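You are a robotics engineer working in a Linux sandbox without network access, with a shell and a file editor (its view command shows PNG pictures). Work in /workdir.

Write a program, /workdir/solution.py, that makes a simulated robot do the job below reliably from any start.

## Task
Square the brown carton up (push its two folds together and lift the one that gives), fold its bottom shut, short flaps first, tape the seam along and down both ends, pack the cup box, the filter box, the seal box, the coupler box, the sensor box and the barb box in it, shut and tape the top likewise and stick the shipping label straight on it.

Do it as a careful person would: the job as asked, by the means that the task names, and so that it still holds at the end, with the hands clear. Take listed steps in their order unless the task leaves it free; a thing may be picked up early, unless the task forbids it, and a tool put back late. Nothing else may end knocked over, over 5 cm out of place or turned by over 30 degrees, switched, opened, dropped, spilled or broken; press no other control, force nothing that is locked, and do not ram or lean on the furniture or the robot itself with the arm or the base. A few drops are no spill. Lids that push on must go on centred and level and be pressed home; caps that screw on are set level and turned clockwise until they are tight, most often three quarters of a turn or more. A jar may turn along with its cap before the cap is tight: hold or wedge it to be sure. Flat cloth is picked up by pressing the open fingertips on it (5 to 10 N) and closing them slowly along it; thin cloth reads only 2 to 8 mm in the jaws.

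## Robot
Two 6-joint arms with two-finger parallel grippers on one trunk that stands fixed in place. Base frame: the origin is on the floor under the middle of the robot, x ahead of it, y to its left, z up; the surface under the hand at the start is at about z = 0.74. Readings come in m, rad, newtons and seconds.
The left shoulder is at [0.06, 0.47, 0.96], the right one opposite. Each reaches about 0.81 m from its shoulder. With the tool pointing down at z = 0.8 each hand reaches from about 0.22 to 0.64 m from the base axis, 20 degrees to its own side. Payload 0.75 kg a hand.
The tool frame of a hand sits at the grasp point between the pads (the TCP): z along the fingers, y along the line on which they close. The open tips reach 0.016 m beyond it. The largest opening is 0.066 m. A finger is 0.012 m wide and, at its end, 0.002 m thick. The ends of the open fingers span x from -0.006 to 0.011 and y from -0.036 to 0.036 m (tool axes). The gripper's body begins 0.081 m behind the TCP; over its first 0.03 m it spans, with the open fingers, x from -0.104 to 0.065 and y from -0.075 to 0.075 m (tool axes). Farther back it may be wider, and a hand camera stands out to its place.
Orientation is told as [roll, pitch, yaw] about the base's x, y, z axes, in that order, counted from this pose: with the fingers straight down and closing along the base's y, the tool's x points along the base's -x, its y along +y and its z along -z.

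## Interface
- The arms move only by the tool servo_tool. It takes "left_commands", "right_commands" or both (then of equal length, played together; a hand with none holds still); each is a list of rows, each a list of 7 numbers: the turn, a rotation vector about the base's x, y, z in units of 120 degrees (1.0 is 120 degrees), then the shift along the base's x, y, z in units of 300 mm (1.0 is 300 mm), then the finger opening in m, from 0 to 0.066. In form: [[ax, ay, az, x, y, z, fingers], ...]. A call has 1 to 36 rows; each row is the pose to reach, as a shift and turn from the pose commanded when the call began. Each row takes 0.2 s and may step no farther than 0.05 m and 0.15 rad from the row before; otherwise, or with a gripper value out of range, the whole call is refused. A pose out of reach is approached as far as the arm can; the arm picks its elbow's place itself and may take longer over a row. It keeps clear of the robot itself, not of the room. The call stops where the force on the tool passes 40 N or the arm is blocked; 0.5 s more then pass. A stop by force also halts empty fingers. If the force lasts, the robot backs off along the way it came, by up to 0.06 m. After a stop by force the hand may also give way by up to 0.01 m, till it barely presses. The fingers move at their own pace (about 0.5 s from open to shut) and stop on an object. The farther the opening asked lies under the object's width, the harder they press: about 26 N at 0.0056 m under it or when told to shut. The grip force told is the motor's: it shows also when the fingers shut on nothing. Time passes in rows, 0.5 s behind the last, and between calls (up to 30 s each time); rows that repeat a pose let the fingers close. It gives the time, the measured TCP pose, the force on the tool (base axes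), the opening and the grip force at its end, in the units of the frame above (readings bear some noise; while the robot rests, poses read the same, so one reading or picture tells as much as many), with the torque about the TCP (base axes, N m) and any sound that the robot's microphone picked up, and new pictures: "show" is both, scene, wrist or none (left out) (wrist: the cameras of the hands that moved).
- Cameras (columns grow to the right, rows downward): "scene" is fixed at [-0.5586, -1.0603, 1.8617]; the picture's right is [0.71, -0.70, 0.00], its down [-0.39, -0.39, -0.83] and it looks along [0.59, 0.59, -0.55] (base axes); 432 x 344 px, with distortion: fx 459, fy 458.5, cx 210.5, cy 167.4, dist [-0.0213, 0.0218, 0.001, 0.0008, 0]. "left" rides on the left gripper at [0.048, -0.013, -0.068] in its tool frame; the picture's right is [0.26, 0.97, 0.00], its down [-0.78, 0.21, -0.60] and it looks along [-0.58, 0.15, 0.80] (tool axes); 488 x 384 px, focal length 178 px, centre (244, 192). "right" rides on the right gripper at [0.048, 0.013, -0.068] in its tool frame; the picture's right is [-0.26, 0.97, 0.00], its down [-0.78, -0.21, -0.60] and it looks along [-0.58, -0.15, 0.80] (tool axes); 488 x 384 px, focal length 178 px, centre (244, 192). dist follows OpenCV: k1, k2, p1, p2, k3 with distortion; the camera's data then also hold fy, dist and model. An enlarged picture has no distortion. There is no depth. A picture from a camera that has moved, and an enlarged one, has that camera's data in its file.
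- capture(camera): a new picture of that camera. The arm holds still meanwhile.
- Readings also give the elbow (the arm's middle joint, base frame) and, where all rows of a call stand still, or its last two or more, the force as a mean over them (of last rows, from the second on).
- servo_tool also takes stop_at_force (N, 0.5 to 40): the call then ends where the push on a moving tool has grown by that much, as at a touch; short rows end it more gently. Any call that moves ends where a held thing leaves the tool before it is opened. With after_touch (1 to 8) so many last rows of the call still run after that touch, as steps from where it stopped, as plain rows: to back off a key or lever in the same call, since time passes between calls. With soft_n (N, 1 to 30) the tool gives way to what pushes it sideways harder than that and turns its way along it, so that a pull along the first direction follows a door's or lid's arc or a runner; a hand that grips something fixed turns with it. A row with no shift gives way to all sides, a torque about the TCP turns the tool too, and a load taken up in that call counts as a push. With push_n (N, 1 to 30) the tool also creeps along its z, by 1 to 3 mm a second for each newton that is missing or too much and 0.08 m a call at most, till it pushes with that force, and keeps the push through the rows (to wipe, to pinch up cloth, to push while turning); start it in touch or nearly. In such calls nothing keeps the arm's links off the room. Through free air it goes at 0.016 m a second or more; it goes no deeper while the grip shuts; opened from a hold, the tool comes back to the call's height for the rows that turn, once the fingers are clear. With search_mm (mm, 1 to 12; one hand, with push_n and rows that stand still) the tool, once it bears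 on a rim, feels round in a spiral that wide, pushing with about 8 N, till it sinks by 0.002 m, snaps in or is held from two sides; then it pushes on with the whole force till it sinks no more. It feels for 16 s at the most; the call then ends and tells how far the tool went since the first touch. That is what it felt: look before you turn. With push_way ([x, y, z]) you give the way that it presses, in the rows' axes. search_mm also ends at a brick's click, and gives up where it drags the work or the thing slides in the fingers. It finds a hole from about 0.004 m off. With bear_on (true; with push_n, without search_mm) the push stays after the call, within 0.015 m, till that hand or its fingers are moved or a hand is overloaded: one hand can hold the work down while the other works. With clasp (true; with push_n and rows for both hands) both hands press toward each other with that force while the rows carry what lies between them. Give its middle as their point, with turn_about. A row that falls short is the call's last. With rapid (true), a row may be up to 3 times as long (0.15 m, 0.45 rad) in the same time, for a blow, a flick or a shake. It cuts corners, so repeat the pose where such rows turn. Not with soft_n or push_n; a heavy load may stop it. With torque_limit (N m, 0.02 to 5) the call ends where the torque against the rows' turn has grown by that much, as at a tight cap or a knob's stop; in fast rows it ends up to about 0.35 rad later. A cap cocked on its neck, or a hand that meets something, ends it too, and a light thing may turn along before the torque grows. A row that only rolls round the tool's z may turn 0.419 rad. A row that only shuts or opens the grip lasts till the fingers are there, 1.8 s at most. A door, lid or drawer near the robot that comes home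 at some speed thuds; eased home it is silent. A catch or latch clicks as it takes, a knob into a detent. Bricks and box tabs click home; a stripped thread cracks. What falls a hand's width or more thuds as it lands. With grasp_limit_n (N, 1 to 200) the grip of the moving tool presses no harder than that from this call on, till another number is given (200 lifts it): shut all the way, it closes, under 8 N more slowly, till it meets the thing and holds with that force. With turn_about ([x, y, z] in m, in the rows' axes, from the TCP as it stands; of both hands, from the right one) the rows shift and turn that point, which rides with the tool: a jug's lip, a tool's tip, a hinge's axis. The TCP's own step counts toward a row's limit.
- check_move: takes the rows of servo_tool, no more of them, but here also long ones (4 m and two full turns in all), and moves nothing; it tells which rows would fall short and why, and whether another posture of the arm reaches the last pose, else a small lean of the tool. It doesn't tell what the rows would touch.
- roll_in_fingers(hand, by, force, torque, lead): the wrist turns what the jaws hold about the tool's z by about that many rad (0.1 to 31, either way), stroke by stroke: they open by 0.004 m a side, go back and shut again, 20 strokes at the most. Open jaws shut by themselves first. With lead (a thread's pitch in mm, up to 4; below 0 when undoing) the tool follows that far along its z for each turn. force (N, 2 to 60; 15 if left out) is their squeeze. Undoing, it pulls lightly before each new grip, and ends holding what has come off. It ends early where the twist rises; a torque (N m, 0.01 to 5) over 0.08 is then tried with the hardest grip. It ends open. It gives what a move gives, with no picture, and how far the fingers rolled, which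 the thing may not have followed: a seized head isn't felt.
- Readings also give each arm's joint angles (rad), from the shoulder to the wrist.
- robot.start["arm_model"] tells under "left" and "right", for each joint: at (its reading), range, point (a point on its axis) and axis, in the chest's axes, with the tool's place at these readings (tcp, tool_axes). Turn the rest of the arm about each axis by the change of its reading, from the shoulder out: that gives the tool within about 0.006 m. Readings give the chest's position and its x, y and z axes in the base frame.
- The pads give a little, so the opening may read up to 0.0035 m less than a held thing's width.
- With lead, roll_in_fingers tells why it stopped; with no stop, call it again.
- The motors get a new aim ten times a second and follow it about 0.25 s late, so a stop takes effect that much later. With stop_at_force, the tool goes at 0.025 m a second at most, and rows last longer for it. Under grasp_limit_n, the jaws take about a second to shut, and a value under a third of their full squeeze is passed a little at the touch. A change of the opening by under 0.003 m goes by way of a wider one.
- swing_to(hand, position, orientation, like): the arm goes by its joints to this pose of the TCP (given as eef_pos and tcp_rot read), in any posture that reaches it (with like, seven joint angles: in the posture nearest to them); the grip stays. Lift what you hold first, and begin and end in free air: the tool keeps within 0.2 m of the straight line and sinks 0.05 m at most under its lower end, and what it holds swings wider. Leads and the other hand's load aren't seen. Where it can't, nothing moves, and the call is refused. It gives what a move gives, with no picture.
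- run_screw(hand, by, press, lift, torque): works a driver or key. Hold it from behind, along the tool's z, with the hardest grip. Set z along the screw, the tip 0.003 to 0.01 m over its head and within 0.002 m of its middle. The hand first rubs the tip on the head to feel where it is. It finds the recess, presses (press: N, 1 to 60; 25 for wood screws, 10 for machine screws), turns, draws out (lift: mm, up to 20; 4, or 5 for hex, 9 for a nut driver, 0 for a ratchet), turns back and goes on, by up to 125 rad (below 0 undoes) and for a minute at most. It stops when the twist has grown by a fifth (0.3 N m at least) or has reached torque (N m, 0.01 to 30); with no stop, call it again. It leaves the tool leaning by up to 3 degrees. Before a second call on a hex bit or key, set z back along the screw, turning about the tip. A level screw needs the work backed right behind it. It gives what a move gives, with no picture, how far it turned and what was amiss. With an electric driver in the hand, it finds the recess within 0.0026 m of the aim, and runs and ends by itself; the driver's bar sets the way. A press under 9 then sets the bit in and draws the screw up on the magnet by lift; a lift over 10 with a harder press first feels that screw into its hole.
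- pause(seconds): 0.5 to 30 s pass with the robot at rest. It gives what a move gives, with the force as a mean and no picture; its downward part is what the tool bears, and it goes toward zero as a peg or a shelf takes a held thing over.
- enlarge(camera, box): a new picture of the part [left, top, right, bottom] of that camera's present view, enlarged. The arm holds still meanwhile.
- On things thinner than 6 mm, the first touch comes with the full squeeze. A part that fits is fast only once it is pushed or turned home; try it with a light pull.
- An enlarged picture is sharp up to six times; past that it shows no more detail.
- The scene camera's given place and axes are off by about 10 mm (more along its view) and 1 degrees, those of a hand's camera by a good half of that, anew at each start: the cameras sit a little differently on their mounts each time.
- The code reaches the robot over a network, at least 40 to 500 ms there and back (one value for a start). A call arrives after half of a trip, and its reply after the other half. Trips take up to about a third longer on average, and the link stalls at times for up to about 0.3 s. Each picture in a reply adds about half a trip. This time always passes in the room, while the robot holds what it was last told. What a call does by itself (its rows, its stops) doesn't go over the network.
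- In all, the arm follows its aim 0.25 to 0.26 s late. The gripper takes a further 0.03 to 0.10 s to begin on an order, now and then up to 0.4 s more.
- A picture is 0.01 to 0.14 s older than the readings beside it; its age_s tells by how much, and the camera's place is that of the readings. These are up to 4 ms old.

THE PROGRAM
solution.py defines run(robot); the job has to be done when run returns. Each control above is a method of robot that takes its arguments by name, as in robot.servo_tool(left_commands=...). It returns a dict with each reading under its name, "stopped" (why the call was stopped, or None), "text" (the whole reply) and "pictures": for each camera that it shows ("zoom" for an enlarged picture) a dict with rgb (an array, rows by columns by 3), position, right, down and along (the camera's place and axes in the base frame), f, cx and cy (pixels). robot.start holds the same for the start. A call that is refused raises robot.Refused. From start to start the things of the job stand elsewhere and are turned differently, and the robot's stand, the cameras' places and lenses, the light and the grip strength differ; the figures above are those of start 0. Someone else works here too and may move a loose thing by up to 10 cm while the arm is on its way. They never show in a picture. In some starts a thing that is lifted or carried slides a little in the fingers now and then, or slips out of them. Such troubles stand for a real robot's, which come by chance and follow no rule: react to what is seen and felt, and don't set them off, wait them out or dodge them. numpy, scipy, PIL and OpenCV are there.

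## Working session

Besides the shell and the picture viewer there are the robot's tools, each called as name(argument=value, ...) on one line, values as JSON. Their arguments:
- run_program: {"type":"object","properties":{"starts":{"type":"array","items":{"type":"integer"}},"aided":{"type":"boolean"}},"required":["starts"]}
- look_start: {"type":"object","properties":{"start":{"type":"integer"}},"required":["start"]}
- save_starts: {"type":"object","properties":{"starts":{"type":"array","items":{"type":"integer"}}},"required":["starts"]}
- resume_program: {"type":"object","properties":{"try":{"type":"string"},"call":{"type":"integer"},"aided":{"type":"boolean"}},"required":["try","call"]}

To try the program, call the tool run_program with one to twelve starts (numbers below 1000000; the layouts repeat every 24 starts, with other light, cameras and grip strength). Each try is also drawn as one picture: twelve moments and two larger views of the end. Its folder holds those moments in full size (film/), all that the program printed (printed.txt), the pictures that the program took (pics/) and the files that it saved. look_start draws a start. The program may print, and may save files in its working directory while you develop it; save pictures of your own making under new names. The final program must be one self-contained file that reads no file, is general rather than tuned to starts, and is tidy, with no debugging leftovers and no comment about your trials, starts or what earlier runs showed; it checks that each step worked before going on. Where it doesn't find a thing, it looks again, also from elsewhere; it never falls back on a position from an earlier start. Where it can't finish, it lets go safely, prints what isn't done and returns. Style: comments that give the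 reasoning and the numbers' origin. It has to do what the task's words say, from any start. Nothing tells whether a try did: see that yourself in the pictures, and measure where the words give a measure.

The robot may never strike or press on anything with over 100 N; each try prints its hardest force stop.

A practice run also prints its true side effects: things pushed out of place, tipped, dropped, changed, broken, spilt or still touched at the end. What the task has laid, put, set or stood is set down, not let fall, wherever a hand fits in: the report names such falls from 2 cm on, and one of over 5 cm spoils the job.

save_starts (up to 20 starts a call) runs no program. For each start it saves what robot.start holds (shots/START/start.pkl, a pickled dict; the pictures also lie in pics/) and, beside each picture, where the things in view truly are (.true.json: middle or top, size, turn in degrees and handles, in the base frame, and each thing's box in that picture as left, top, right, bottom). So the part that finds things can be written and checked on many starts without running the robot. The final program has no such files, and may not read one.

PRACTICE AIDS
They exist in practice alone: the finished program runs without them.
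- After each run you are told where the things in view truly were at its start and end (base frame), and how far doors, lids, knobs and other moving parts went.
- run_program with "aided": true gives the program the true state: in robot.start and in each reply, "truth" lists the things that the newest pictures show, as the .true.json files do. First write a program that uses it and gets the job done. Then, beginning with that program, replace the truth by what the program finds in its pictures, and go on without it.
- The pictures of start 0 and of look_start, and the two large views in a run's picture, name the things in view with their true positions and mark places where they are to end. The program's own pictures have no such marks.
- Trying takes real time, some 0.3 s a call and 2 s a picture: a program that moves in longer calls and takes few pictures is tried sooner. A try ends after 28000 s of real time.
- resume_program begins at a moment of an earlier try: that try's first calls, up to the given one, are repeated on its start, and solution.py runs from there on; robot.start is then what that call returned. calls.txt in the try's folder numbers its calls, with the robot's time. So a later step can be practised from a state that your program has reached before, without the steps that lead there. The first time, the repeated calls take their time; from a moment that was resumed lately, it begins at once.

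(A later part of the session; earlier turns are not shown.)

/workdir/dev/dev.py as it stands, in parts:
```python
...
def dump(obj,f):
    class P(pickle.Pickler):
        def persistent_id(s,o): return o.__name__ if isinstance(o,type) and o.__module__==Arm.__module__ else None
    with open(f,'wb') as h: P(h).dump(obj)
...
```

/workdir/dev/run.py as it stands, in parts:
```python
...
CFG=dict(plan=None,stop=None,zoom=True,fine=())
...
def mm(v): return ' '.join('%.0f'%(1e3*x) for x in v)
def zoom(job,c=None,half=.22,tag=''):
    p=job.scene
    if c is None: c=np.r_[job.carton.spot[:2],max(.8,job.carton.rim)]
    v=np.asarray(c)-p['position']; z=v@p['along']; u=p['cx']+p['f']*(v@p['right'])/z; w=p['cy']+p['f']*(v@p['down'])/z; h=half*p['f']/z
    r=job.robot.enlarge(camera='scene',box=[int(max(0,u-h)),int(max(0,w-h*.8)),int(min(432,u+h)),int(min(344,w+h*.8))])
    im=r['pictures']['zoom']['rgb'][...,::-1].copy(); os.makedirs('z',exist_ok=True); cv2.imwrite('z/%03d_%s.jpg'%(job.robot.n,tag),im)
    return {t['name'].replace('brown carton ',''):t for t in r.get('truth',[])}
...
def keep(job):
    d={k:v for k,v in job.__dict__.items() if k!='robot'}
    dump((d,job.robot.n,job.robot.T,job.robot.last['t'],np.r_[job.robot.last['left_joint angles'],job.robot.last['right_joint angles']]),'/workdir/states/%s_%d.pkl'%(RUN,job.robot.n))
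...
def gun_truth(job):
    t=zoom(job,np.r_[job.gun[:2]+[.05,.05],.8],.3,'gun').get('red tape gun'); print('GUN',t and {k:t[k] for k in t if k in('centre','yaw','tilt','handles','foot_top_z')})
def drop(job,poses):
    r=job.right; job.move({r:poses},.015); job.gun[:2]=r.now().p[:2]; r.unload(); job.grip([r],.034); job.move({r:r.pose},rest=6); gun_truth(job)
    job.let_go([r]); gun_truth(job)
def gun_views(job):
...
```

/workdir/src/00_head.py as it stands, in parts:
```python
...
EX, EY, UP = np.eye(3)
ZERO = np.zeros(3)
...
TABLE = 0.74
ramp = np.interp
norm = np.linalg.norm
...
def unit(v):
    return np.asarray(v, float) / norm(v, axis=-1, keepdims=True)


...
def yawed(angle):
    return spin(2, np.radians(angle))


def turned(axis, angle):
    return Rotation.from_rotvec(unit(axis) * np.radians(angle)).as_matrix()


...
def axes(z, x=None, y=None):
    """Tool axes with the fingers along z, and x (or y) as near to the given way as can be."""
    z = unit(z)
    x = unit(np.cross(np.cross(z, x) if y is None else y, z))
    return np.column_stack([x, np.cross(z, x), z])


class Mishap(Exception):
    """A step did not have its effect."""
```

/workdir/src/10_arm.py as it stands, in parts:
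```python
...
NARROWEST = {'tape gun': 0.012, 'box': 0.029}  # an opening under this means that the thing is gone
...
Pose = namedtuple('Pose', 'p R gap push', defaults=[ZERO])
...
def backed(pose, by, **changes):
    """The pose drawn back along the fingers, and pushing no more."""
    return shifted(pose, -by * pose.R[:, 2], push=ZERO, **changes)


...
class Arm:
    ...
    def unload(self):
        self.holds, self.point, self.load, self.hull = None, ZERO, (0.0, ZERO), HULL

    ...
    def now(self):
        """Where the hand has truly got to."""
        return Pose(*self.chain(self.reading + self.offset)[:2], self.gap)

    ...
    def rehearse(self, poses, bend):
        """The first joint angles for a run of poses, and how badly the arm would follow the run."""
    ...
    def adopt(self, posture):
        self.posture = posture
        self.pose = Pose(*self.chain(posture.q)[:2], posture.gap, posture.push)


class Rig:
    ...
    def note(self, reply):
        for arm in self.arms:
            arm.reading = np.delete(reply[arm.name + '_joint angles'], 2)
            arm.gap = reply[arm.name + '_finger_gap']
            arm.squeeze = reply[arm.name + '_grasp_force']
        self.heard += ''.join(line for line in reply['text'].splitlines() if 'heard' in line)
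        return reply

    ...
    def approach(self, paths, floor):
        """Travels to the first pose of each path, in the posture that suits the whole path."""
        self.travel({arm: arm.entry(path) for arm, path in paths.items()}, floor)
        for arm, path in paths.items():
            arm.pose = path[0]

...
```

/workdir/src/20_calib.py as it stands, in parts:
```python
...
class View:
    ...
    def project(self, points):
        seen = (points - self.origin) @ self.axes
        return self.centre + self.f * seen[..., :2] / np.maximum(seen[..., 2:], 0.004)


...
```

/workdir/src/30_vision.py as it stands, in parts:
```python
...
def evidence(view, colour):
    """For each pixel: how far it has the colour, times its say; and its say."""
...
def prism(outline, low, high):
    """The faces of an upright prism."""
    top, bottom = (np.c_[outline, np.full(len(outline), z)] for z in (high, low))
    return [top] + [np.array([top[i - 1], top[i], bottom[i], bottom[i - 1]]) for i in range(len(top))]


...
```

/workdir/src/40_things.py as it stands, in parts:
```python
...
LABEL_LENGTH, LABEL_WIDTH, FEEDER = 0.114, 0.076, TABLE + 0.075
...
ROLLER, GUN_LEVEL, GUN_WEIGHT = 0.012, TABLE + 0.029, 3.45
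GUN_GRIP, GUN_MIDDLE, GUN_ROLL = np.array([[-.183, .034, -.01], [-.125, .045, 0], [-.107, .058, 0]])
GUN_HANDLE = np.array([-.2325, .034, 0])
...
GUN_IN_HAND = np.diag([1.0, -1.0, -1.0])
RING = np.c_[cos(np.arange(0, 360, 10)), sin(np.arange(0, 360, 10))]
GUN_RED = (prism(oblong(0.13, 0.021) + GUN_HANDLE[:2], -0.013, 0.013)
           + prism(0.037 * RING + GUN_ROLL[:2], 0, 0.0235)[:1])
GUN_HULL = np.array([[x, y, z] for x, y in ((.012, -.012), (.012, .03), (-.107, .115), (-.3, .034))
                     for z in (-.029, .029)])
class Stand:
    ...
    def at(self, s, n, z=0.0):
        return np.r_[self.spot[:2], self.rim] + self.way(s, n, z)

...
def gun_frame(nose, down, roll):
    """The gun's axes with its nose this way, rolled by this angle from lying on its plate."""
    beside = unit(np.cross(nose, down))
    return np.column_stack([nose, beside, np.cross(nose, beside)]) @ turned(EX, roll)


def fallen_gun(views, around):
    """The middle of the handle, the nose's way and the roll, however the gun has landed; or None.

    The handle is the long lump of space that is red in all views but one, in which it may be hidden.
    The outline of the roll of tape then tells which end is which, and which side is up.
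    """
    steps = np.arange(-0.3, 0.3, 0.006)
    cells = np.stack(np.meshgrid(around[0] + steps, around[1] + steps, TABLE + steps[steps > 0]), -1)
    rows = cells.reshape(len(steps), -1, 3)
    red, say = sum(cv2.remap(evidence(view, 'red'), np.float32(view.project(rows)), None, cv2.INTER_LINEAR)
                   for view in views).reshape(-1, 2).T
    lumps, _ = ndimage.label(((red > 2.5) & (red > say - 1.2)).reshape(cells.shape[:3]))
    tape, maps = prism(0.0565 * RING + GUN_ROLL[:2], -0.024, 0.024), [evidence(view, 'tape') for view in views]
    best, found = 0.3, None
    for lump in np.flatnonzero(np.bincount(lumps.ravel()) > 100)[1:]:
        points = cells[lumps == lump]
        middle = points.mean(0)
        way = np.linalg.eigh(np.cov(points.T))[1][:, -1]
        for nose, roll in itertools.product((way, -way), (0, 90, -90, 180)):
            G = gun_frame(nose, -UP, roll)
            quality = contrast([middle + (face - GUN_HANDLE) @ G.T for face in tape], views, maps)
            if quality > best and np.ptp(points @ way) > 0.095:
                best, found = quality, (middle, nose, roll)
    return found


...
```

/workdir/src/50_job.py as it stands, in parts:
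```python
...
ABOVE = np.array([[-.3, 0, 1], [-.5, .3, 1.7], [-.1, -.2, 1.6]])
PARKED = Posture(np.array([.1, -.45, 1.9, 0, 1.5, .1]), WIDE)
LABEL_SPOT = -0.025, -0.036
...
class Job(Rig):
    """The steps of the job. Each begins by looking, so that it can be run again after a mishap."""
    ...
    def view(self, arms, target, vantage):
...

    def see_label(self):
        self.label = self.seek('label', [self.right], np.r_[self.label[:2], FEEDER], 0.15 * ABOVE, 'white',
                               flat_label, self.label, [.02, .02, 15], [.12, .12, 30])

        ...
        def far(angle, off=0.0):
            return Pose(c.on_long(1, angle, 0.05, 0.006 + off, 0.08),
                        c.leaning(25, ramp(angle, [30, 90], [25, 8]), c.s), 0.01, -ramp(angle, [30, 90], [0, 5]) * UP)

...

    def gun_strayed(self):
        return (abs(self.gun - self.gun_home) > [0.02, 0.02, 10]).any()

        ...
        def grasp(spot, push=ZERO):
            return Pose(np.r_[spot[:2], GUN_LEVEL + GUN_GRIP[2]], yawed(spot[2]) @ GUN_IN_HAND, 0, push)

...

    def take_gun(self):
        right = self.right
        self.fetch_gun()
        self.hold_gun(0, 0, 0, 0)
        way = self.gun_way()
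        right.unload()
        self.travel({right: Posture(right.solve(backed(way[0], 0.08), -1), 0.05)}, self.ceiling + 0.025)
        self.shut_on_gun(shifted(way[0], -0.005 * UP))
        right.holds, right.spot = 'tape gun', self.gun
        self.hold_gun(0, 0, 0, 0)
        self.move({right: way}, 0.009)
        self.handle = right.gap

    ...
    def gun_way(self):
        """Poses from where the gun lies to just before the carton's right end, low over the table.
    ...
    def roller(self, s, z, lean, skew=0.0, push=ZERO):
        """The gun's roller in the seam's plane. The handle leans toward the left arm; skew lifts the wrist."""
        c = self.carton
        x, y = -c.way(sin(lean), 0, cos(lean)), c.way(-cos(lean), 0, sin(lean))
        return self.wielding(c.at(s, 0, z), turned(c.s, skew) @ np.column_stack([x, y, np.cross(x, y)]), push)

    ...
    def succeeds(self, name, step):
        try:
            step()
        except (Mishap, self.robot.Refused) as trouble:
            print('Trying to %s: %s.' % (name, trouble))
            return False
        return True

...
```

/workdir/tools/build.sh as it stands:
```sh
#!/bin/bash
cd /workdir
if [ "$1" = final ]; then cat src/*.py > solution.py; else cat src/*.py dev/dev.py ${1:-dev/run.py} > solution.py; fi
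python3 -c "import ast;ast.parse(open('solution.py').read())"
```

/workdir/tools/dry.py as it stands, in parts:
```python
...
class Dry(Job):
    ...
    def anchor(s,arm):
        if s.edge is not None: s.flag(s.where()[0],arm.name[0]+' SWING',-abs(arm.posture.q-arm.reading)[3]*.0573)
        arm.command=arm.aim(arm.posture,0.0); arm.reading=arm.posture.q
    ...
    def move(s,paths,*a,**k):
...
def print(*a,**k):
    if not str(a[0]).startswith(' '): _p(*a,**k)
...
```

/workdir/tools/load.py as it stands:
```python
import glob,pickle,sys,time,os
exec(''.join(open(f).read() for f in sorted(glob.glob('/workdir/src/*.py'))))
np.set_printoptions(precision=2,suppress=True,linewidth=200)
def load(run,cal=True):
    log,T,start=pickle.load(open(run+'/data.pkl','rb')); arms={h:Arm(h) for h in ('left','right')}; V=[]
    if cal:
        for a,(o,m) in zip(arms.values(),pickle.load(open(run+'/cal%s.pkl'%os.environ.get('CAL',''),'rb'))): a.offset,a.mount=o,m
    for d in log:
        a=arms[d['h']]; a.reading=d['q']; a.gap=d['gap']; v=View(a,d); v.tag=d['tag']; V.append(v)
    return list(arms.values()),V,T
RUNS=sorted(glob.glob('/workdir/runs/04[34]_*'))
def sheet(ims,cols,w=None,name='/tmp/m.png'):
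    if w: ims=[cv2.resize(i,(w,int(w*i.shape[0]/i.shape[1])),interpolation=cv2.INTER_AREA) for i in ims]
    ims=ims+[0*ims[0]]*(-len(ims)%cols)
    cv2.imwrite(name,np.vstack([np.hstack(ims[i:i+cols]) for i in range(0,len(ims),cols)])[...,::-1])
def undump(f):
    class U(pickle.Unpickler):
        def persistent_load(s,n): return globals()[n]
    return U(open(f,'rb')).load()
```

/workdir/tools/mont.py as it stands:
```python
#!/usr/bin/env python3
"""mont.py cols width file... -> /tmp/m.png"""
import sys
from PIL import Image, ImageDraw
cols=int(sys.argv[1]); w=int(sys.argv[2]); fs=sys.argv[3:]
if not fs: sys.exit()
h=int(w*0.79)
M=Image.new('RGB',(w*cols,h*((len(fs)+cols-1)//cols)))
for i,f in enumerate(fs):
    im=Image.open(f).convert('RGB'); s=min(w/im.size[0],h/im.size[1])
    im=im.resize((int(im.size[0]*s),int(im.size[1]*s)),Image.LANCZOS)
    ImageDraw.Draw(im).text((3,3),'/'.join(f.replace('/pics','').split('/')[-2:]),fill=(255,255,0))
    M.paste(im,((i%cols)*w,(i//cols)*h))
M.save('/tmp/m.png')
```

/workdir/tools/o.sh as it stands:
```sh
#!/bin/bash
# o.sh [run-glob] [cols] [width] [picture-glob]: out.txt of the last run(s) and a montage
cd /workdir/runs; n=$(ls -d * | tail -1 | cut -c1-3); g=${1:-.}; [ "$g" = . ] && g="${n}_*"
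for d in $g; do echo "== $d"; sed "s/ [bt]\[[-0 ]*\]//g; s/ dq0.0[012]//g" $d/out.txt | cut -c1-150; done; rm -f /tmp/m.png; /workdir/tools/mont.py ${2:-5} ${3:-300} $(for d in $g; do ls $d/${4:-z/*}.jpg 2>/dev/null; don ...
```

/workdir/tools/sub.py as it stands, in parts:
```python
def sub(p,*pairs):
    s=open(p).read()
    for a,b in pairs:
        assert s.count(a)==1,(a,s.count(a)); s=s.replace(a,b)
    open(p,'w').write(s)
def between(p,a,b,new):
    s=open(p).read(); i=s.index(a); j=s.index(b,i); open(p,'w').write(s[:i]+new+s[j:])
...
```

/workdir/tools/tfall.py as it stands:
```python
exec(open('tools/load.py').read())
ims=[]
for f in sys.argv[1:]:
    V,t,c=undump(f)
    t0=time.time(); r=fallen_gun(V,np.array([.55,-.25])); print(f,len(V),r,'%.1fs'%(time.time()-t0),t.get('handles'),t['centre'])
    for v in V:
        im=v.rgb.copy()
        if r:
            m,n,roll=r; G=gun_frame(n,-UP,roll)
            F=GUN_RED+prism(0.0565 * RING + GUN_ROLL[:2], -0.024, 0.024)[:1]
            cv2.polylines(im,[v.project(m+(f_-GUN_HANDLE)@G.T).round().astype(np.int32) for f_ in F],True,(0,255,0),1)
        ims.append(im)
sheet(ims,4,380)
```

View /tmp/m.png

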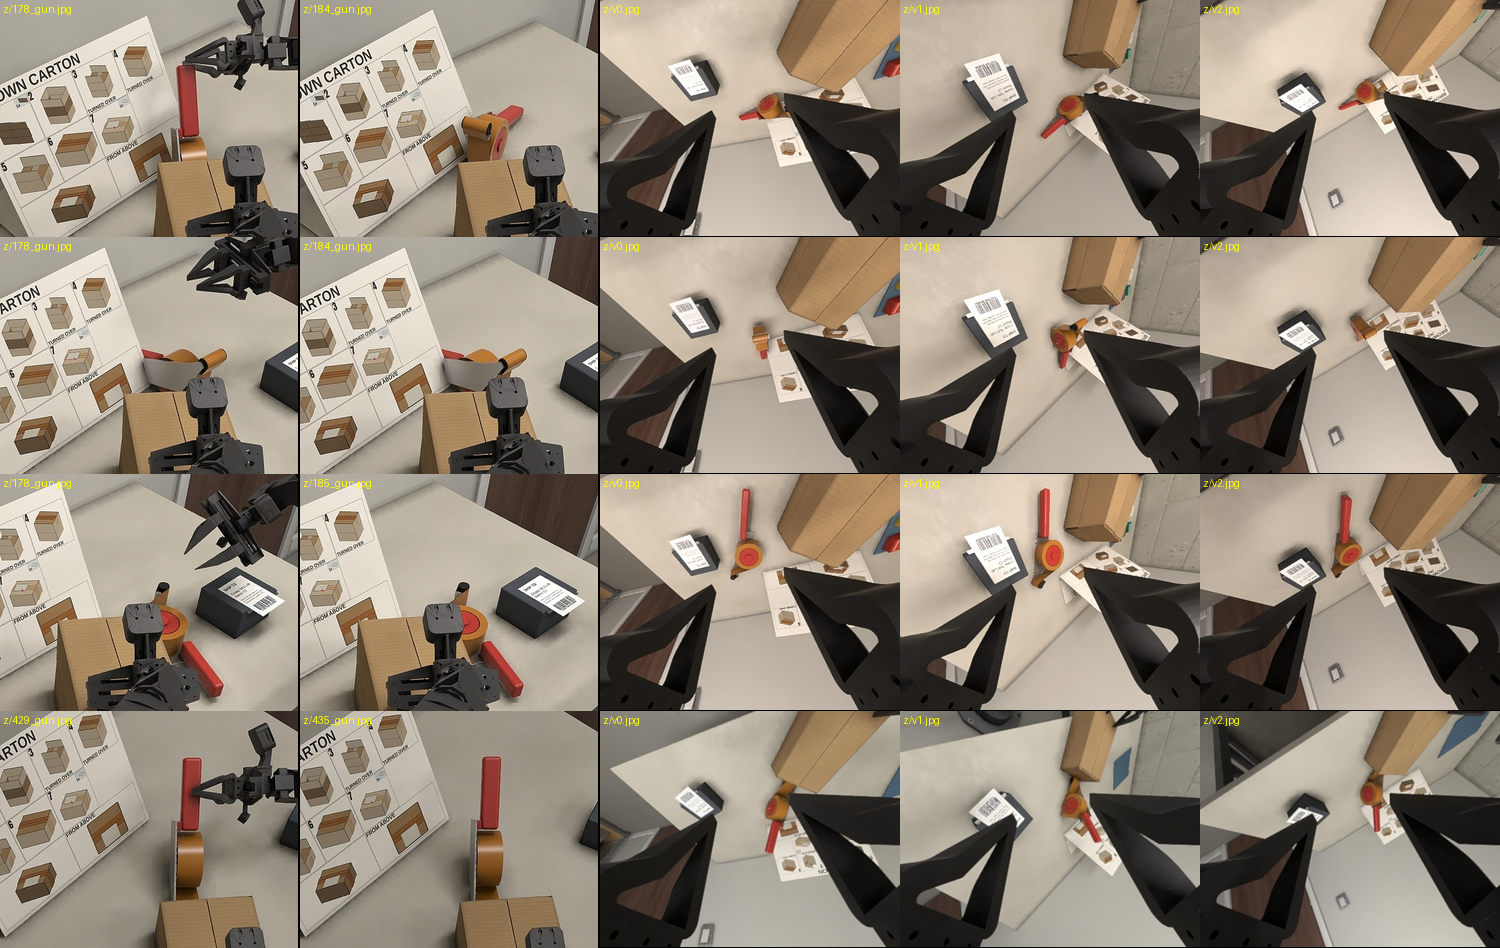

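```bash
cd /workdir; ls runs | tail -5; ls runs/086_start34; cat runs/086_start34/out.txt | cut -c1-200; python3 tools/tfall.py runs/08[2-5]*/fallen.pkl
```

```text
082_start34
083_start34
084_start34
085_start19
086_start34
calls.txt
film
film.png
out.txt
pics
printed.txt
sol.py
solution.py
resumed 164 dt -53.5 dq 0.636
    [165] view:59 r -18 -239 -26 dq0.65 g66
    [167] view:59 r -16 -234 -48 dq0.47 g66
    [169] view:59 r -16 -239 -49 dq0.45 g66
MISHAP an arm has taken another posture than meant
real 33s
runs/082_start34/fallen.pkl 3 (array([ 0.69, -0.29,  0.77]), array([-0.54,  0.68,  0.49]), -90) 0.3s [[0.679, -0.182, 1.035]] [0.638, -0.146, 0.956]
runs/083_start34/fallen.pkl 3 None 0.2s [[0.589, -0.203, 1.076]] [0.602, -0.209, 0.982]
runs/084_start34/fallen.pkl 3 (array([ 0.37, -0.22,  0.77]), array([ 0.93, -0.37, -0.02]), 0) 0.2s [[0.448, -0.261, 0.977]] [0.52, -0.285, 0.919]
runs/085_start19/fallen.pkl 3 (array([ 0.66, -0.19,  0.89]), array([-0.38,  0.51, -0.77]), -90) 0.2s [[0.656, -0.202, 0.908]] [0.619, -0.17, 0.827]
```

```bash
cd /workdir; grep -l "tape gun slipped" runs/*/out.txt | while read f; do echo "== $f"; grep -B3 -A4 "tape gun slipped" $f | cut -c1-150 | head -12; done 2>/dev/null | tail -120
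```

```text
== runs/060_start8/out.txt
[132] 321s fold_long_flaps carton 349 -19 869 y-30 t90 b[90 90 90 90] t[-0 - - -] sq88
   see carton: 394 51 [149.] q0.93
  [141] stopped in row 9 (right hand): the held thing left the tool; the commanded pose is now the measured one
!! take_gun: the tape gun slipped out
Trying to shut and tape the bottom: the tape gun slipped out.
    [143] let_go:681 l 9 -9 21 dq0.03 g66
    [144] let_go:685 l 10 -8 26 dq0.04 g66
    [146] let_go:690 l 11 -8 26 dq0.08 g66
   see carton: 398 43 [149.  56.  53.] q0.86
== runs/067_start1/out.txt
 r r r <3 p-4> r r rr rr <2 p0> <3 p0> r rr rr r <2 p-0> r r r <7 p0> snap   seat -3 2 d1.0 p0.0 true -4 -6 d0.3 p1.4 q0.90
[192] 538s run_tape C 341 -68 869 y-33 t90 GUN -5 -7 d0 p1
  [196] stopped in row 27 (right hand): the held thing left the tool; the commanded pose is now the measured one
!! put_gun_back: the tape gun slipped out
Trying to shut and tape the bottom: the tape gun slipped out.
[218] 621s hold_seam C 340 -70 869 y-33 t90
   see tape gun: 435 -248 [-38.] q0.17 0.86 err 11 3 2°
[229] 666s take_gun C 339 -72 869 y-33 t90 GUN -2 2 d11 p0
   seat 1 10 d11.0 p0.0 true -1 3 d11.5 p0.9 q0.87
== runs/073_start15/out.txt
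Trying to shut and tape the top: the tape does not cover the whole seam.
[517] 1227s hold_seam C 474 49 790 y-40 t90
  [524] stopped in row 11 (right hand): the held thing left the tool; the commanded pose is now the measured one
!! take_gun: the tape gun slipped out
Trying to pick up the tape gun: the tape gun slipped out.
    [527] let_go:845 r 4 4 14 dq0.02 g25
    [529] let_go:850 r 3 4 15 dq0.09 g66
[543] 1307s take_gun GUN -6 1 d1 p0
   seat -6 -2 d1.2 p0.0 true -7 1 d0.5 p-0.2 q0.82
== runs/073_start17/out.txt
 r r r <4 p-0> r r rr r <2 p0> <3 p0> r r rrr r <3 p-0> r r r <7 p0> snap[262] 577s run_tape C 346 -74 869 y-32 t90 GUN -4 -6 d-0 p1
   seat -3 -4 d-0.8 p0.0 true -4 -6 d-0.1 p1.3 q0.90
  [267] thud; stopped (right hand): the held thing left the tool; the commanded pose is now the measured one
!! return_gun: the tape gun slipped out
Trying to put the tape gun back: the tape gun slipped out.
   see tape gun: 802 -558 [48.] q-0.01 -0.01 -0.00 -0.00 -0.00 0.37 err 196 -77 -28°
!! return_gun: the tape gun is not to be seen as it should be
Trying to put the tape gun back: the tape gun is not to be seen as it should be.
   see tape gun: 798 -554 [45.] q-0.01 -0.01 -0.00 -0.00 -0.00 0.38 err 193 -74 -31°
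== runs/073_start18/out.txt
[145] 318s fold_short_flaps C 344 -70 869 y-33 t90 b[92 97 0 -0]
[170] 376s hold_seam C 349 -71 869 y-32 t90 b[shut] t[-0 - - -]
  [182] thud; stopped in row 22 (right hand): the held thing left the tool; the commanded pose is now the measured one
!! take_gun: the tape gun slipped out
Trying to pick up the tape gun: the tape gun slipped out.
   see tape gun: 660 -708 [-68.] q-0.01 0.10 -0.01 0.10 -0.00 0.32 err 68 -181 42°
!! take_gun: the tape gun is not to be seen as it should be
Trying to pick up the tape gun: the tape gun is not to be seen as it should be.
   see tape gun: 658 -709 [-70.] q-0.01 0.10 -0.01 0.10 -0.00 0.31 err 65 -182 40°
== runs/073_start23/out.txt
Trying to shut and tape the bottom: the tape does not cover the whole seam.
[357] 897s hold_seam
  [364] stopped in row 12 (right hand): the held thing left the tool; the commanded pose is now the measured one
!! take_gun: the tape gun slipped out
Trying to pick up the tape gun: the tape gun slipped out.
    [366] let_go:841 r 3 -0 19 dq0.05 g25
    [367] let_go:845 r 5 4 19 dq0.03 g25
    [369] let_go:850 r 4 3 21 dq0.11 g66
[383] 983s take_gun C 404 -107 869 y-37 t90 GUN 2 18 d7 p-0
```

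```bash
cd /workdir; cp -r src bak/src_087; cat > /tmp/e.py <<'E'
exec(open('tools/sub.py').read())
sub(TH,("""GUN_HULL = np""","""GUN_TAPE = prism(0.0565 * RING + GUN_ROLL[:2], -0.024, 0.024)
GUN_HULL = np"""),
("""    tape, maps = prism(0.0565 * RING + GUN_ROLL[:2], -0.024, 0.024), [evidence(view, 'tape') for view in views]
""","""    maps = [evidence(view, 'tape') for view in views]
"""),("for face in tape]","for face in GUN_TAPE]"))
sub(J,("PARKED = ","AROUND = np.array([[-.3, 0, 1], [-.25, .7, .75], [.1, 1, .6], [-.9, .4, .7]])\nPARKED = "))
between(J,"    def gun_strayed(self):","    def take_gun(self):",'''    # ------------------------------------------------------------ handling the tape gun

    def shut_on_gun(self, grasp):
        self.move({self.right: grasp._replace(gap=0.05, push=ZERO)}, 0.015, rest=1)
        self.grip([self.right], 0)
        if not NARROWEST['tape gun'] < self.right.gap < 0.034:
            raise Mishap('the tape gun is not in the hand')

    def release_gun(self):
        self.grip([self.right], 0.05)
        self.move({self.right: backed(self.right.pose, 0.08)}, 0.02)

    def sliding_home(self):
        """The hand's way with a gun that lies flat: along the table, with part of its weight taken."""
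        return [Pose(np.r_[spot[:2], GUN_LEVEL + GUN_GRIP[2]], yawed(spot[2]) @ GUN_IN_HAND, 0, lift * UP)
                for spot, lift in ((self.gun, 0), (self.gun, 2), (self.gun_home, 2), (self.gun_home, 0))]

    def lifting_home(self, middle, nose, roll):
        """The hand's way with a fallen gun, which it takes from above and turns high over the carton.

        One hold cannot roll it far. From its edge it is tipped half over, and settles on its plate;
        from upside down it is first stood on edge, on its roll and roller.
        """
        right, (*spot, yaw) = self.right, self.gun_home
        ahead = 0.045 * (1 - nose[2] ** 2)  # a steep handle is taken farther back, or it would meet the palm
        outward = (middle + ahead * nose - right.shoulder) * [1, 1, 0]
        down = unit(ramp(norm(outward), [.53, .592, .67, .72], [0, .1, .45, .8]) * unit(outward) - UP)
        point, held = middle + ahead * nose + 0.01 * down, gun_frame(nose, down, roll)
        turn, pitch, roll = {0: (0, 0, 0), 180: (-90, 50, -90)}.get(roll, (0, 32 * nose @ down, roll / 2))
        G = yawed(yaw + turn) @ turned(EY, pitch) @ turned(EX, roll)
        grip = GUN_HANDLE + (point - middle) @ held
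        place = np.r_[spot, 0] + yawed(yaw) @ (GUN_MIDDLE - GUN_GRIP) + G @ (grip - GUN_MIDDLE + 0.03 * UP)
        place[2] = TABLE + 0.003 - ((np.vstack([GUN_HULL, *GUN_TAPE]) - grip) @ G[2]).min()
        # In a weak grip the nose sinks; coming down backward lets it rise again without digging in.
        high = np.r_[place[:2] + 0.04 * G[:2, 0], self.ceiling + 0.13]
        ways = [[Pose(point, R, 0), Pose(point + 0.1 * UP - 0.03 * unit(outward), R, 0), Pose(high, R, 0),
                 Pose(high, G @ held.T @ R, 0), Pose(place, G @ held.T @ R, 0)]
                for R in (axes(down, nose), axes(down, -nose))]
        return min(ways, key=lambda way: min(right.rehearse(way, bend)[1] for bend in (1, -1)))

    def fetch_gun(self):
        """Finds the gun, and brings it back to its own place if it has fallen or been pushed."""
        for _ in range(6):
            flat = self.succeeds('find the tape gun', self.see_gun)
            if self.gun_home is None:
                self.gun_home = self.gun.copy()
            if flat and (abs(self.gun - self.gun_home) < [0.02, 0.02, 10]).all():
                return
            way = self.sliding_home() if flat else self.lifting_home(*self.see_fallen_gun())
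            self.approach({self.right: [backed(way[0], 0.08, gap=0.05)] + way}, TABLE + 0.25)  # over a gun on end
            self.shut_on_gun(way[0])
            self.move({self.right: way}, 0.009)
            self.gun = self.gun_home.copy()
            self.release_gun()
        raise Mishap('the tape gun is not in its place')

''')
sub(J,('''    def see_label(self):''','''    def see_fallen_gun(self):
        """Looks from all sides at where the gun was last, and then round either end of the carton."""
        for spot in (self.gun + 0.08 * EX, self.carton.at(-0.25, 0), self.carton.at(0.05, 0.1)):
            views = [self.view([self.right], np.r_[spot[:2], FEEDER], vantage)[0] for vantage in 0.25 * AROUND]
            found = fallen_gun(views, spot)
            if found:
                return found
        raise Mishap('the tape gun is nowhere to be seen')

    def see_label(self):'''))
E
python3 /tmp/e.py; cat tools/sub.py; grep -n "def take_gun" -B3 -A3 src/50_job.py
cat >> dev/run.py <<'E'
_fg=fallen_gun; NF=[0]
def fallen_gun(views,around):
    r=_fg(views,around); NF[0]+=1; print('   fallen',r and (mm(r[0]),r[1].round(2),r[2])); os.makedirs('z',exist_ok=True); dump((views,around),'fallen%d.pkl'%NF[0])
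    for i,v in enumerate(views):
        im=v.rgb[...,::-1].copy()
        if r: G=gun_frame(r[1],-UP,r[2]); cv2.polylines(im,[v.project(r[0]+(f-GUN_HANDLE)@G.T).round().astype(np.int32) for f in GUN_RED+GUN_TAPE[:1]],True,(0,255,0),1)
        cv2.imwrite('z/f%d_%d.jpg'%(NF[0],i),im)
    return r
_rg=Job.release_gun; _sg=Job.shut_on_gun
def release_gun(job):
    if CFG.get('gunpics'): zoom(job,job.right.now().p,.28,'set')
    _rg(job)
    if CFG.get('gunpics'): zoom(job,job.right.now().p,.28,'rel'); keep(job); print('[%d] released'%job.robot.n)
def shut_on_gun(job,g):
    try: _sg(job,g)
    finally:
        if CFG.get('gunpics'): zoom(job,job.right.now().p,.28,'shut'); print('   gap %.1f'%(1e3*job.right.gap))
Job.release_gun=release_gun; Job.shut_on_gun=shut_on_gun
def after_drop(job,xy):
    r=job.right; job.note(job.robot.start); r.unload(); r.adopt(PARKED); job.anchor(r); job.gun[:2]=xy
E
sed -i 's/    job.let_go(\[r\]); gun_truth(job)/    job.let_go([r]); gun_truth(job); keep(job); print("[%d] dropped"%job.robot.n)/' dev/run.py
cat > dev/cfg.py <<'E'
plan='drop(job,job.gun_way()[::-1][:1]); job.fetch_gun(); gun_truth(job)'; gunpics=1; loud=1
E
tools/build.sh; grep -h "^plan" runs/08[2-5]*/sol.py | head -3; for r in 082 083 084; do sed -n '175,178p' runs/${r}_start34/calls.txt | cut -c1-100; done
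```

```text
def sub(p,*pairs):
    s=open(p).read()
    for a,b in pairs:
        assert s.count(a)==1,(a,s.count(a)); s=s.replace(a,b)
    open(p,'w').write(s)
def between(p,a,b,new):
    s=open(p).read(); i=s.index(a); j=s.index(b,i); open(p,'w').write(s[:i]+new+s[j:])
J='/workdir/src/50_job.py'; A='/workdir/src/10_arm.py'; V='/workdir/src/30_vision.py'; TH='/workdir/src/40_things.py'
563-            self.release_gun()
564-        raise Mishap('the tape gun is not in its place')
565-
566:    def take_gun(self):
567-        right = self.right
568-        self.fetch_gun()
569-        self.hold_gun(0, 0, 0, 0)
175 403.0 s servo_tool
176 404.6 s servo_tool
177 406.8 s servo_tool
178 407.1 s enlarge
175 404.8 s servo_tool
176 406.4 s servo_tool
177 408.6 s servo_tool
178 408.9 s enlarge
175 407.2 s servo_tool
176 408.8 s servo_tool
177 411.0 s servo_tool
178 411.3 s enlarge
```

resume_program(try="079_start34", call=174, aided=true)

```text
start 34: the program ran to its end; ended at 459 s after 28 calls; force stops 0; side effects: carton back bottom is still touched; carton front bottom is still touched; tape gun is still touched; picture: runs/087_start34/film.png
truly, at the start (base frame, m): brown carton middle [0.379, 0.09, 0.742], turned -90.0 degrees; cup box middle [0.592, 0.485, 0.765], turned -171.0 degrees; brown carton inside top [0.336, 0.09, 0.823], turned -90.0 degrees; filter box middle [0.497, 0.474, 0.765], turned -178.0 degrees; seal box middle [0.601, 0.405, 0.765], turned -176.0 degrees; coupler box middle [0.505, 0.395, 0.765], turned -169.0 degrees; sensor box middle [0.609, 0.326, 0.765], turned -170.0 degrees; barb box middle [0.514, 0.315, 0.765], turned -177.0 degrees; shipping label middle [0.422, -0.43, 0.815], turned -90.0 degrees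; brown carton front bottom flap middle [0.29, 0.09, 0.742], turned to 0.0 degrees (shut 90.0, open 0.0); brown carton back bottom flap middle [0.29, -0.07, 0.751], turned to 0.0 degrees (shut 90.0, open 0.0); brown carton left bottom flap middle [0.294, 0.12, 0.748], turned to 0.0 degrees (shut 90.0, open 0.0); brown carton back wall middle [0.378, -0.07, 0.751], turned to 178.0 degrees (shut 90.0, open 0.0); brown carton left wall middle [0.378, 0.12, 0.748], turned to 2.0 degrees (shut 90.0, open 0.0); brown carton front top flap middle [0.467, 0.09, 0.742], turned to 0.0 degrees (shut 90.0, open 0.0); brown carton left top flap middle [0.463, 0.12, 0.748], turned to 0.0 degrees (shut 90.0, open 0.0)
truly, at the end (base frame, m): brown carton middle [0.346, -0.064, 0.869], turned -33.0 degrees; cup box middle [0.592, 0.485, 0.765], turned -171.0 degrees; brown carton inside top [0.391, 0.005, 0.911], turned -33.0 degrees; filter box middle [0.497, 0.474, 0.765], turned -178.0 degrees; seal box middle [0.601, 0.405, 0.765], turned -176.0 degrees; coupler box middle [0.505, 0.395, 0.765], turned -169.0 degrees; sensor box middle [0.609, 0.326, 0.765], turned -170.0 degrees; barb box middle [0.514, 0.315, 0.765], turned -177.0 degrees; shipping label middle [0.422, -0.43, 0.815], turned -90.0 degrees; brown carton left bottom flap middle [0.333, 0.042, 0.913], turned to 90.0 degrees (shut 90.0, open 0.0); brown carton left wall middle [0.299, 0.065, 0.869], turned to 88.6 degrees (shut 90.0, open 0.0); red tape gun middle [0.658, -0.213, 0.79], turned 121.0 degrees; brown carton back bottom flap middle [0.417, 0.037, 0.917], turned to 90.3 degrees (shut 90.0, open 0.0); brown carton front bottom flap middle [0.368, -0.03, 0.917], turned to 90.3 degrees (shut 90.0, open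 0.0); brown carton back wall middle [0.439, 0.071, 0.869], turned to 91.4 degrees (shut 90.0, open 0.0); brown carton left top flap middle [0.299, 0.065, 0.784], turned to 0.0 degrees (shut 90.0, open 0.0)
truly, parts that move: brown carton front bottom flap turns from 90 (shut) to 0 (open) degrees: 0 at the start, 0 to 90.3 on the way, 90.3 at the end; brown carton back bottom flap turns from 90 (shut) to 0 (open) degrees: 0 at the start, 0 to 90.3 on the way, 90.3 at the end; brown carton left bottom flap turns from 90 (shut) to 0 (open) degrees: 0 at the start, 0 to 90 on the way, 90 at the end; brown carton back wall turns from 90 (shut) to 0 (open) degrees: 178 at the start, 91.3 to 178 on the way, 91.4 at the end; brown carton left wall turns from 90 (shut) to 0 (open) degrees: 2 at the start, 2 to 88.7 on the way, 88.6 at the end; brown carton front top flap turns from 90 (shut) to 0 (open) degrees: 0 at the start, 0 to 0 on the way, 0 at the end; brown carton left top flap turns from 90 (shut) to 0 (open) degrees: 0 at the start, 0 to 0 on the way, 0 at the end; brown carton right bottom flap turns from 90 (shut) to 0 (open) degrees: 90 at the start, 90 to 90 on the way, 90 at the end
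```

```bash
cd /workdir; tools/o.sh . 5 300
```

```text
== 087_start34
resumed 174 dt -0.3 dq 0.002
GUN None
GUN None
[184] dropped
   see tape gun: 536 -178 [-33.] q0.05 0.41 0.07 0.41 0.23 0.18 err -103 -30 7°
Trying to find the tape gun: the tape gun is not to be seen as it should be.
   fallen ('697 -292 768', array([-0.43,  0.82,  0.37]), -90)
   gap 39.4
MISHAP the tape gun is not in the hand
real 102s
```

View /tmp/m.png

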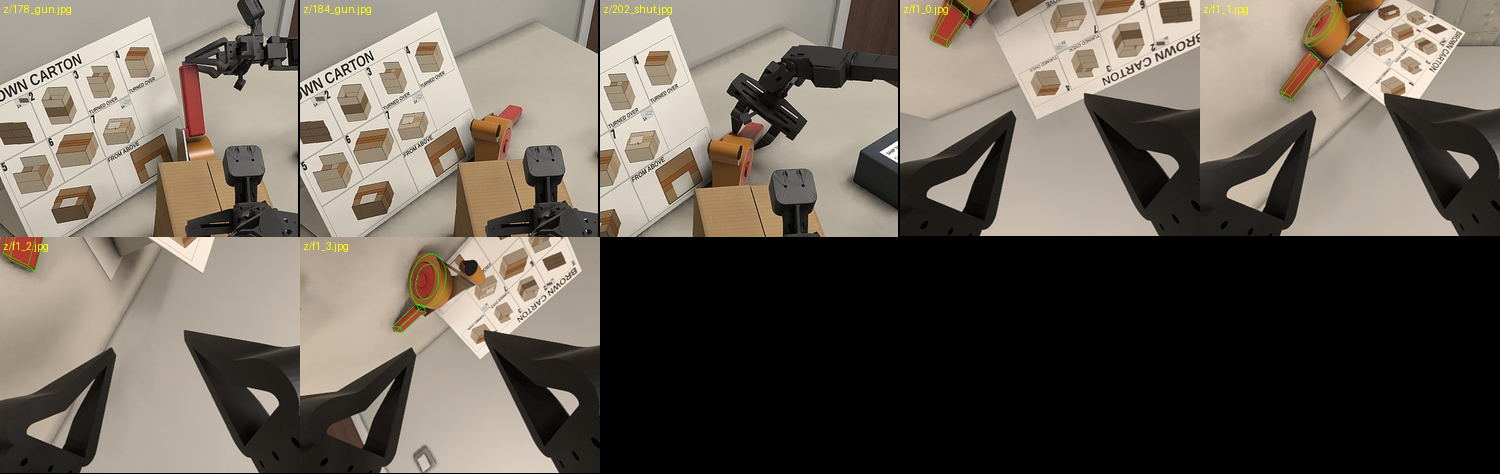

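```bash
cd /workdir; cat > /tmp/e.py <<'E'
exec(open('tools/sub.py').read())
sub(J,("self.gun + 0.08 * EX,","(self.gun + self.gun_home) / 2,"),
("0.045 * (1 - nose[2] ** 2)  # a steep handle is taken farther back, or it would meet the palm","0.045 * (1 - abs(nose[2]))  # a sloping handle is taken farther back, clear of plate and palm"))
E
python3 /tmp/e.py; cat > dev/cfg.py <<'E'
plan='job.fetch_gun(); gun_truth(job)'; gunpics=1; loud=1
E
tools/build.sh
```

```text
(no output)
```

resume_program(try="087_start34", call=184)

```text
start 34: the program ran to its end; ended at 480 s after 25 calls; force stops 1, the hardest at 44 N; side effects: carton back bottom is still touched; carton front bottom is still touched; picture: runs/088_start34/film.png
truly, at the start (base frame, m): brown carton middle [0.379, 0.09, 0.742], turned -90.0 degrees; cup box middle [0.592, 0.485, 0.765], turned -171.0 degrees; brown carton inside top [0.336, 0.09, 0.823], turned -90.0 degrees; filter box middle [0.497, 0.474, 0.765], turned -178.0 degrees; seal box middle [0.601, 0.405, 0.765], turned -176.0 degrees; coupler box middle [0.505, 0.395, 0.765], turned -169.0 degrees; sensor box middle [0.609, 0.326, 0.765], turned -170.0 degrees; barb box middle [0.514, 0.315, 0.765], turned -177.0 degrees; shipping label middle [0.422, -0.43, 0.815], turned -90.0 degrees; brown carton front bottom flap middle [0.29, 0.09, 0.742], turned to 0.0 degrees (shut 90.0, open 0.0); brown carton back bottom flap middle [0.29, -0.07, 0.751], turned to 0.0 degrees (shut 90.0, open 0.0); brown carton left bottom flap middle [0.294, 0.12, 0.748], turned to 0.0 degrees (shut 90.0, open 0.0); brown carton back wall middle [0.378, -0.07, 0.751], turned to 178.0 degrees (shut 90.0, open 0.0); brown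 carton left wall middle [0.378, 0.12, 0.748], turned to 2.0 degrees (shut 90.0, open 0.0); brown carton front top flap middle [0.467, 0.09, 0.742], turned to 0.0 degrees (shut 90.0, open 0.0); brown carton left top flap middle [0.463, 0.12, 0.748], turned to 0.0 degrees (shut 90.0, open 0.0)
truly, at the end (base frame, m): brown carton middle [0.307, -0.091, 0.873], turned -41.0 degrees; cup box middle [0.592, 0.485, 0.765], turned -171.0 degrees; brown carton inside top [0.358, -0.028, 0.916], turned -41.0 degrees; filter box middle [0.497, 0.474, 0.765], turned -178.0 degrees; seal box middle [0.601, 0.405, 0.765], turned -176.0 degrees; coupler box middle [0.505, 0.395, 0.765], turned -169.0 degrees; sensor box middle [0.609, 0.326, 0.765], turned -170.0 degrees; barb box middle [0.514, 0.315, 0.765], turned -177.0 degrees; shipping label middle [0.422, -0.43, 0.815], turned -90.0 degrees; brown carton left bottom flap middle [0.305, 0.017, 0.914], turned to 89.7 degrees (shut 90.0, open 0.0); brown carton left wall middle [0.277, 0.043, 0.867], turned to 88.5 degrees (shut 90.0, open 0.0); brown carton front bottom flap middle [0.331, -0.059, 0.922], turned to 88.9 degrees (shut 90.0, open 0.0); brown carton back bottom flap middle [0.387, 0.001, 0.927], turned to 83.9 degrees (shut 90.0, open 0.0); brown carton back wall middle [0.417, 0.03, 0.875], turned to 91.5 degrees (shut 90.0, open 0.0); brown carton left top flap middle [0.283, 0.04, 0.782], turned to 1.4 degrees (shut 90.0, open 0.0); brown carton right bottom flap middle [0.414, -0.075, 0.923], turned to 89.5 degrees (shut 90.0, open 0.0)
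truly, parts that move: brown carton front bottom flap turns from 90 (shut) to 0 (open) degrees: 0 at the start, 0 to 90.3 on the way, 88.9 at the end; brown carton back bottom flap turns from 90 (shut) to 0 (open) degrees: 0 at the start, 0 to 90.3 on the way, 83.9 at the end; brown carton left bottom flap turns from 90 (shut) to 0 (open) degrees: 0 at the start, 0 to 90 on the way, 89.7 at the end; brown carton back wall turns from 90 (shut) to 0 (open) degrees: 178 at the start, 91.3 to 178 on the way, 91.5 at the end; brown carton left wall turns from 90 (shut) to 0 (open) degrees: 2 at the start, 2 to 88.7 on the way, 88.5 at the end; brown carton front top flap turns from 90 (shut) to 0 (open) degrees: 0 at the start, 0 to 0 on the way, 0 at the end; brown carton left top flap turns from 90 (shut) to 0 (open) degrees: 0 at the start, 0 to 2 on the way, 1.4 at the end; brown carton back top flap turns from 90 (shut) to 0 (open) degrees: -2.3 at the start, -2.4 to -1 on the way, -1 at the end
```

```bash
cd /workdir; tools/o.sh . 5 300
```

```text
== 088_start34
resumed 184 dt -0.3 dq 0.000
   see tape gun: 537 -178 [-32.] q0.05 0.29 0.07 0.40 0.04 0.17 err -102 -29 8°
Trying to find the tape gun: the tape gun is not to be seen as it should be.
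   fallen None
   fallen None
    [207] view:60 r 35 -20 8 dq0.05 g66
  [209] stopped in row 11 (right hand): the force on the tool passed its limit at 44 N (the readings are from after the stop) (hand on the other arm);
MISHAP stopped in row 11 (right hand): the force on the tool passed its limit at 44 N (the readings are from after the stop) (hand on the other arm); 
real 114s
```

View /tmp/m.png

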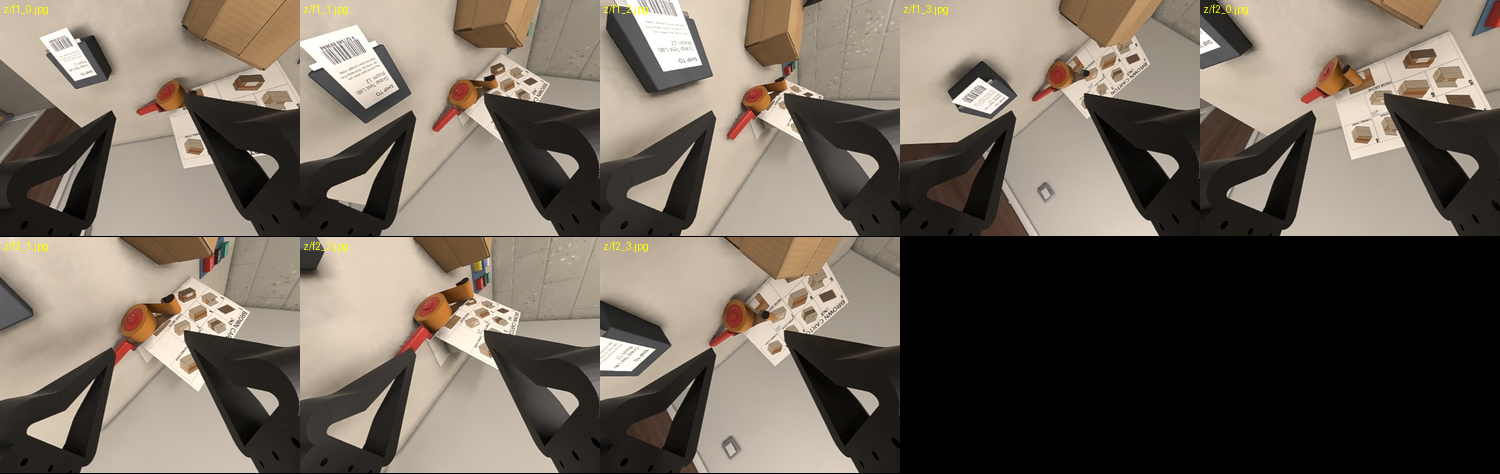

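```bash
cd /workdir; cat > tools/tfall.py <<'E'
exec(open('tools/load.py').read())
ims=[]
_c=contrast
def contrast(F,*a):
    q=_c(F,*a); print('%.2f'%q,end=' '); return q
_p=np.ptp
for f in sys.argv[1:]:
    d=undump(f); V=d[0]
    t0=time.time(); r=fallen_gun(V,d[1] if len(d)==2 else np.array([.55,-.25])); print('\n',f,len(V),r,'%.1fs'%(time.time()-t0))
    for v in V:
        im=v.rgb.copy(); e=evidence(v,'red')[...,0]; im[e>.5]=(255,0,255); e=evidence(v,'tape')[...,0]; im[e>.5]=im[e>.5]//2+np.uint8([0,0,120])
        if r:
            m,n,roll=r; G=gun_frame(n,-UP,roll)
            cv2.polylines(im,[v.project(m+(f_-GUN_HANDLE)@G.T).round().astype(np.int32) for f_ in GUN_RED+GUN_TAPE[:1]],True,(0,255,0),1)
        ims.append(im[:260])
sheet(ims,4,380)
E
python3 tools/tfall.py runs/088*/fallen[12].pkl
```

```text
-0.07 -0.01 -0.01 -0.01 0.13 0.12 0.22 0.22 0.11 0.04 -0.03 0.02 0.11 0.19 0.09 0.19 
 runs/088_start34/fallen1.pkl 4 None 0.3s
0.02 0.11 0.04 0.07 0.06 -0.02 0.02 0.00 0.11 0.04 -0.00 0.00 0.03 0.15 -0.05 0.10 
 runs/088_start34/fallen2.pkl 4 None 0.3s
```

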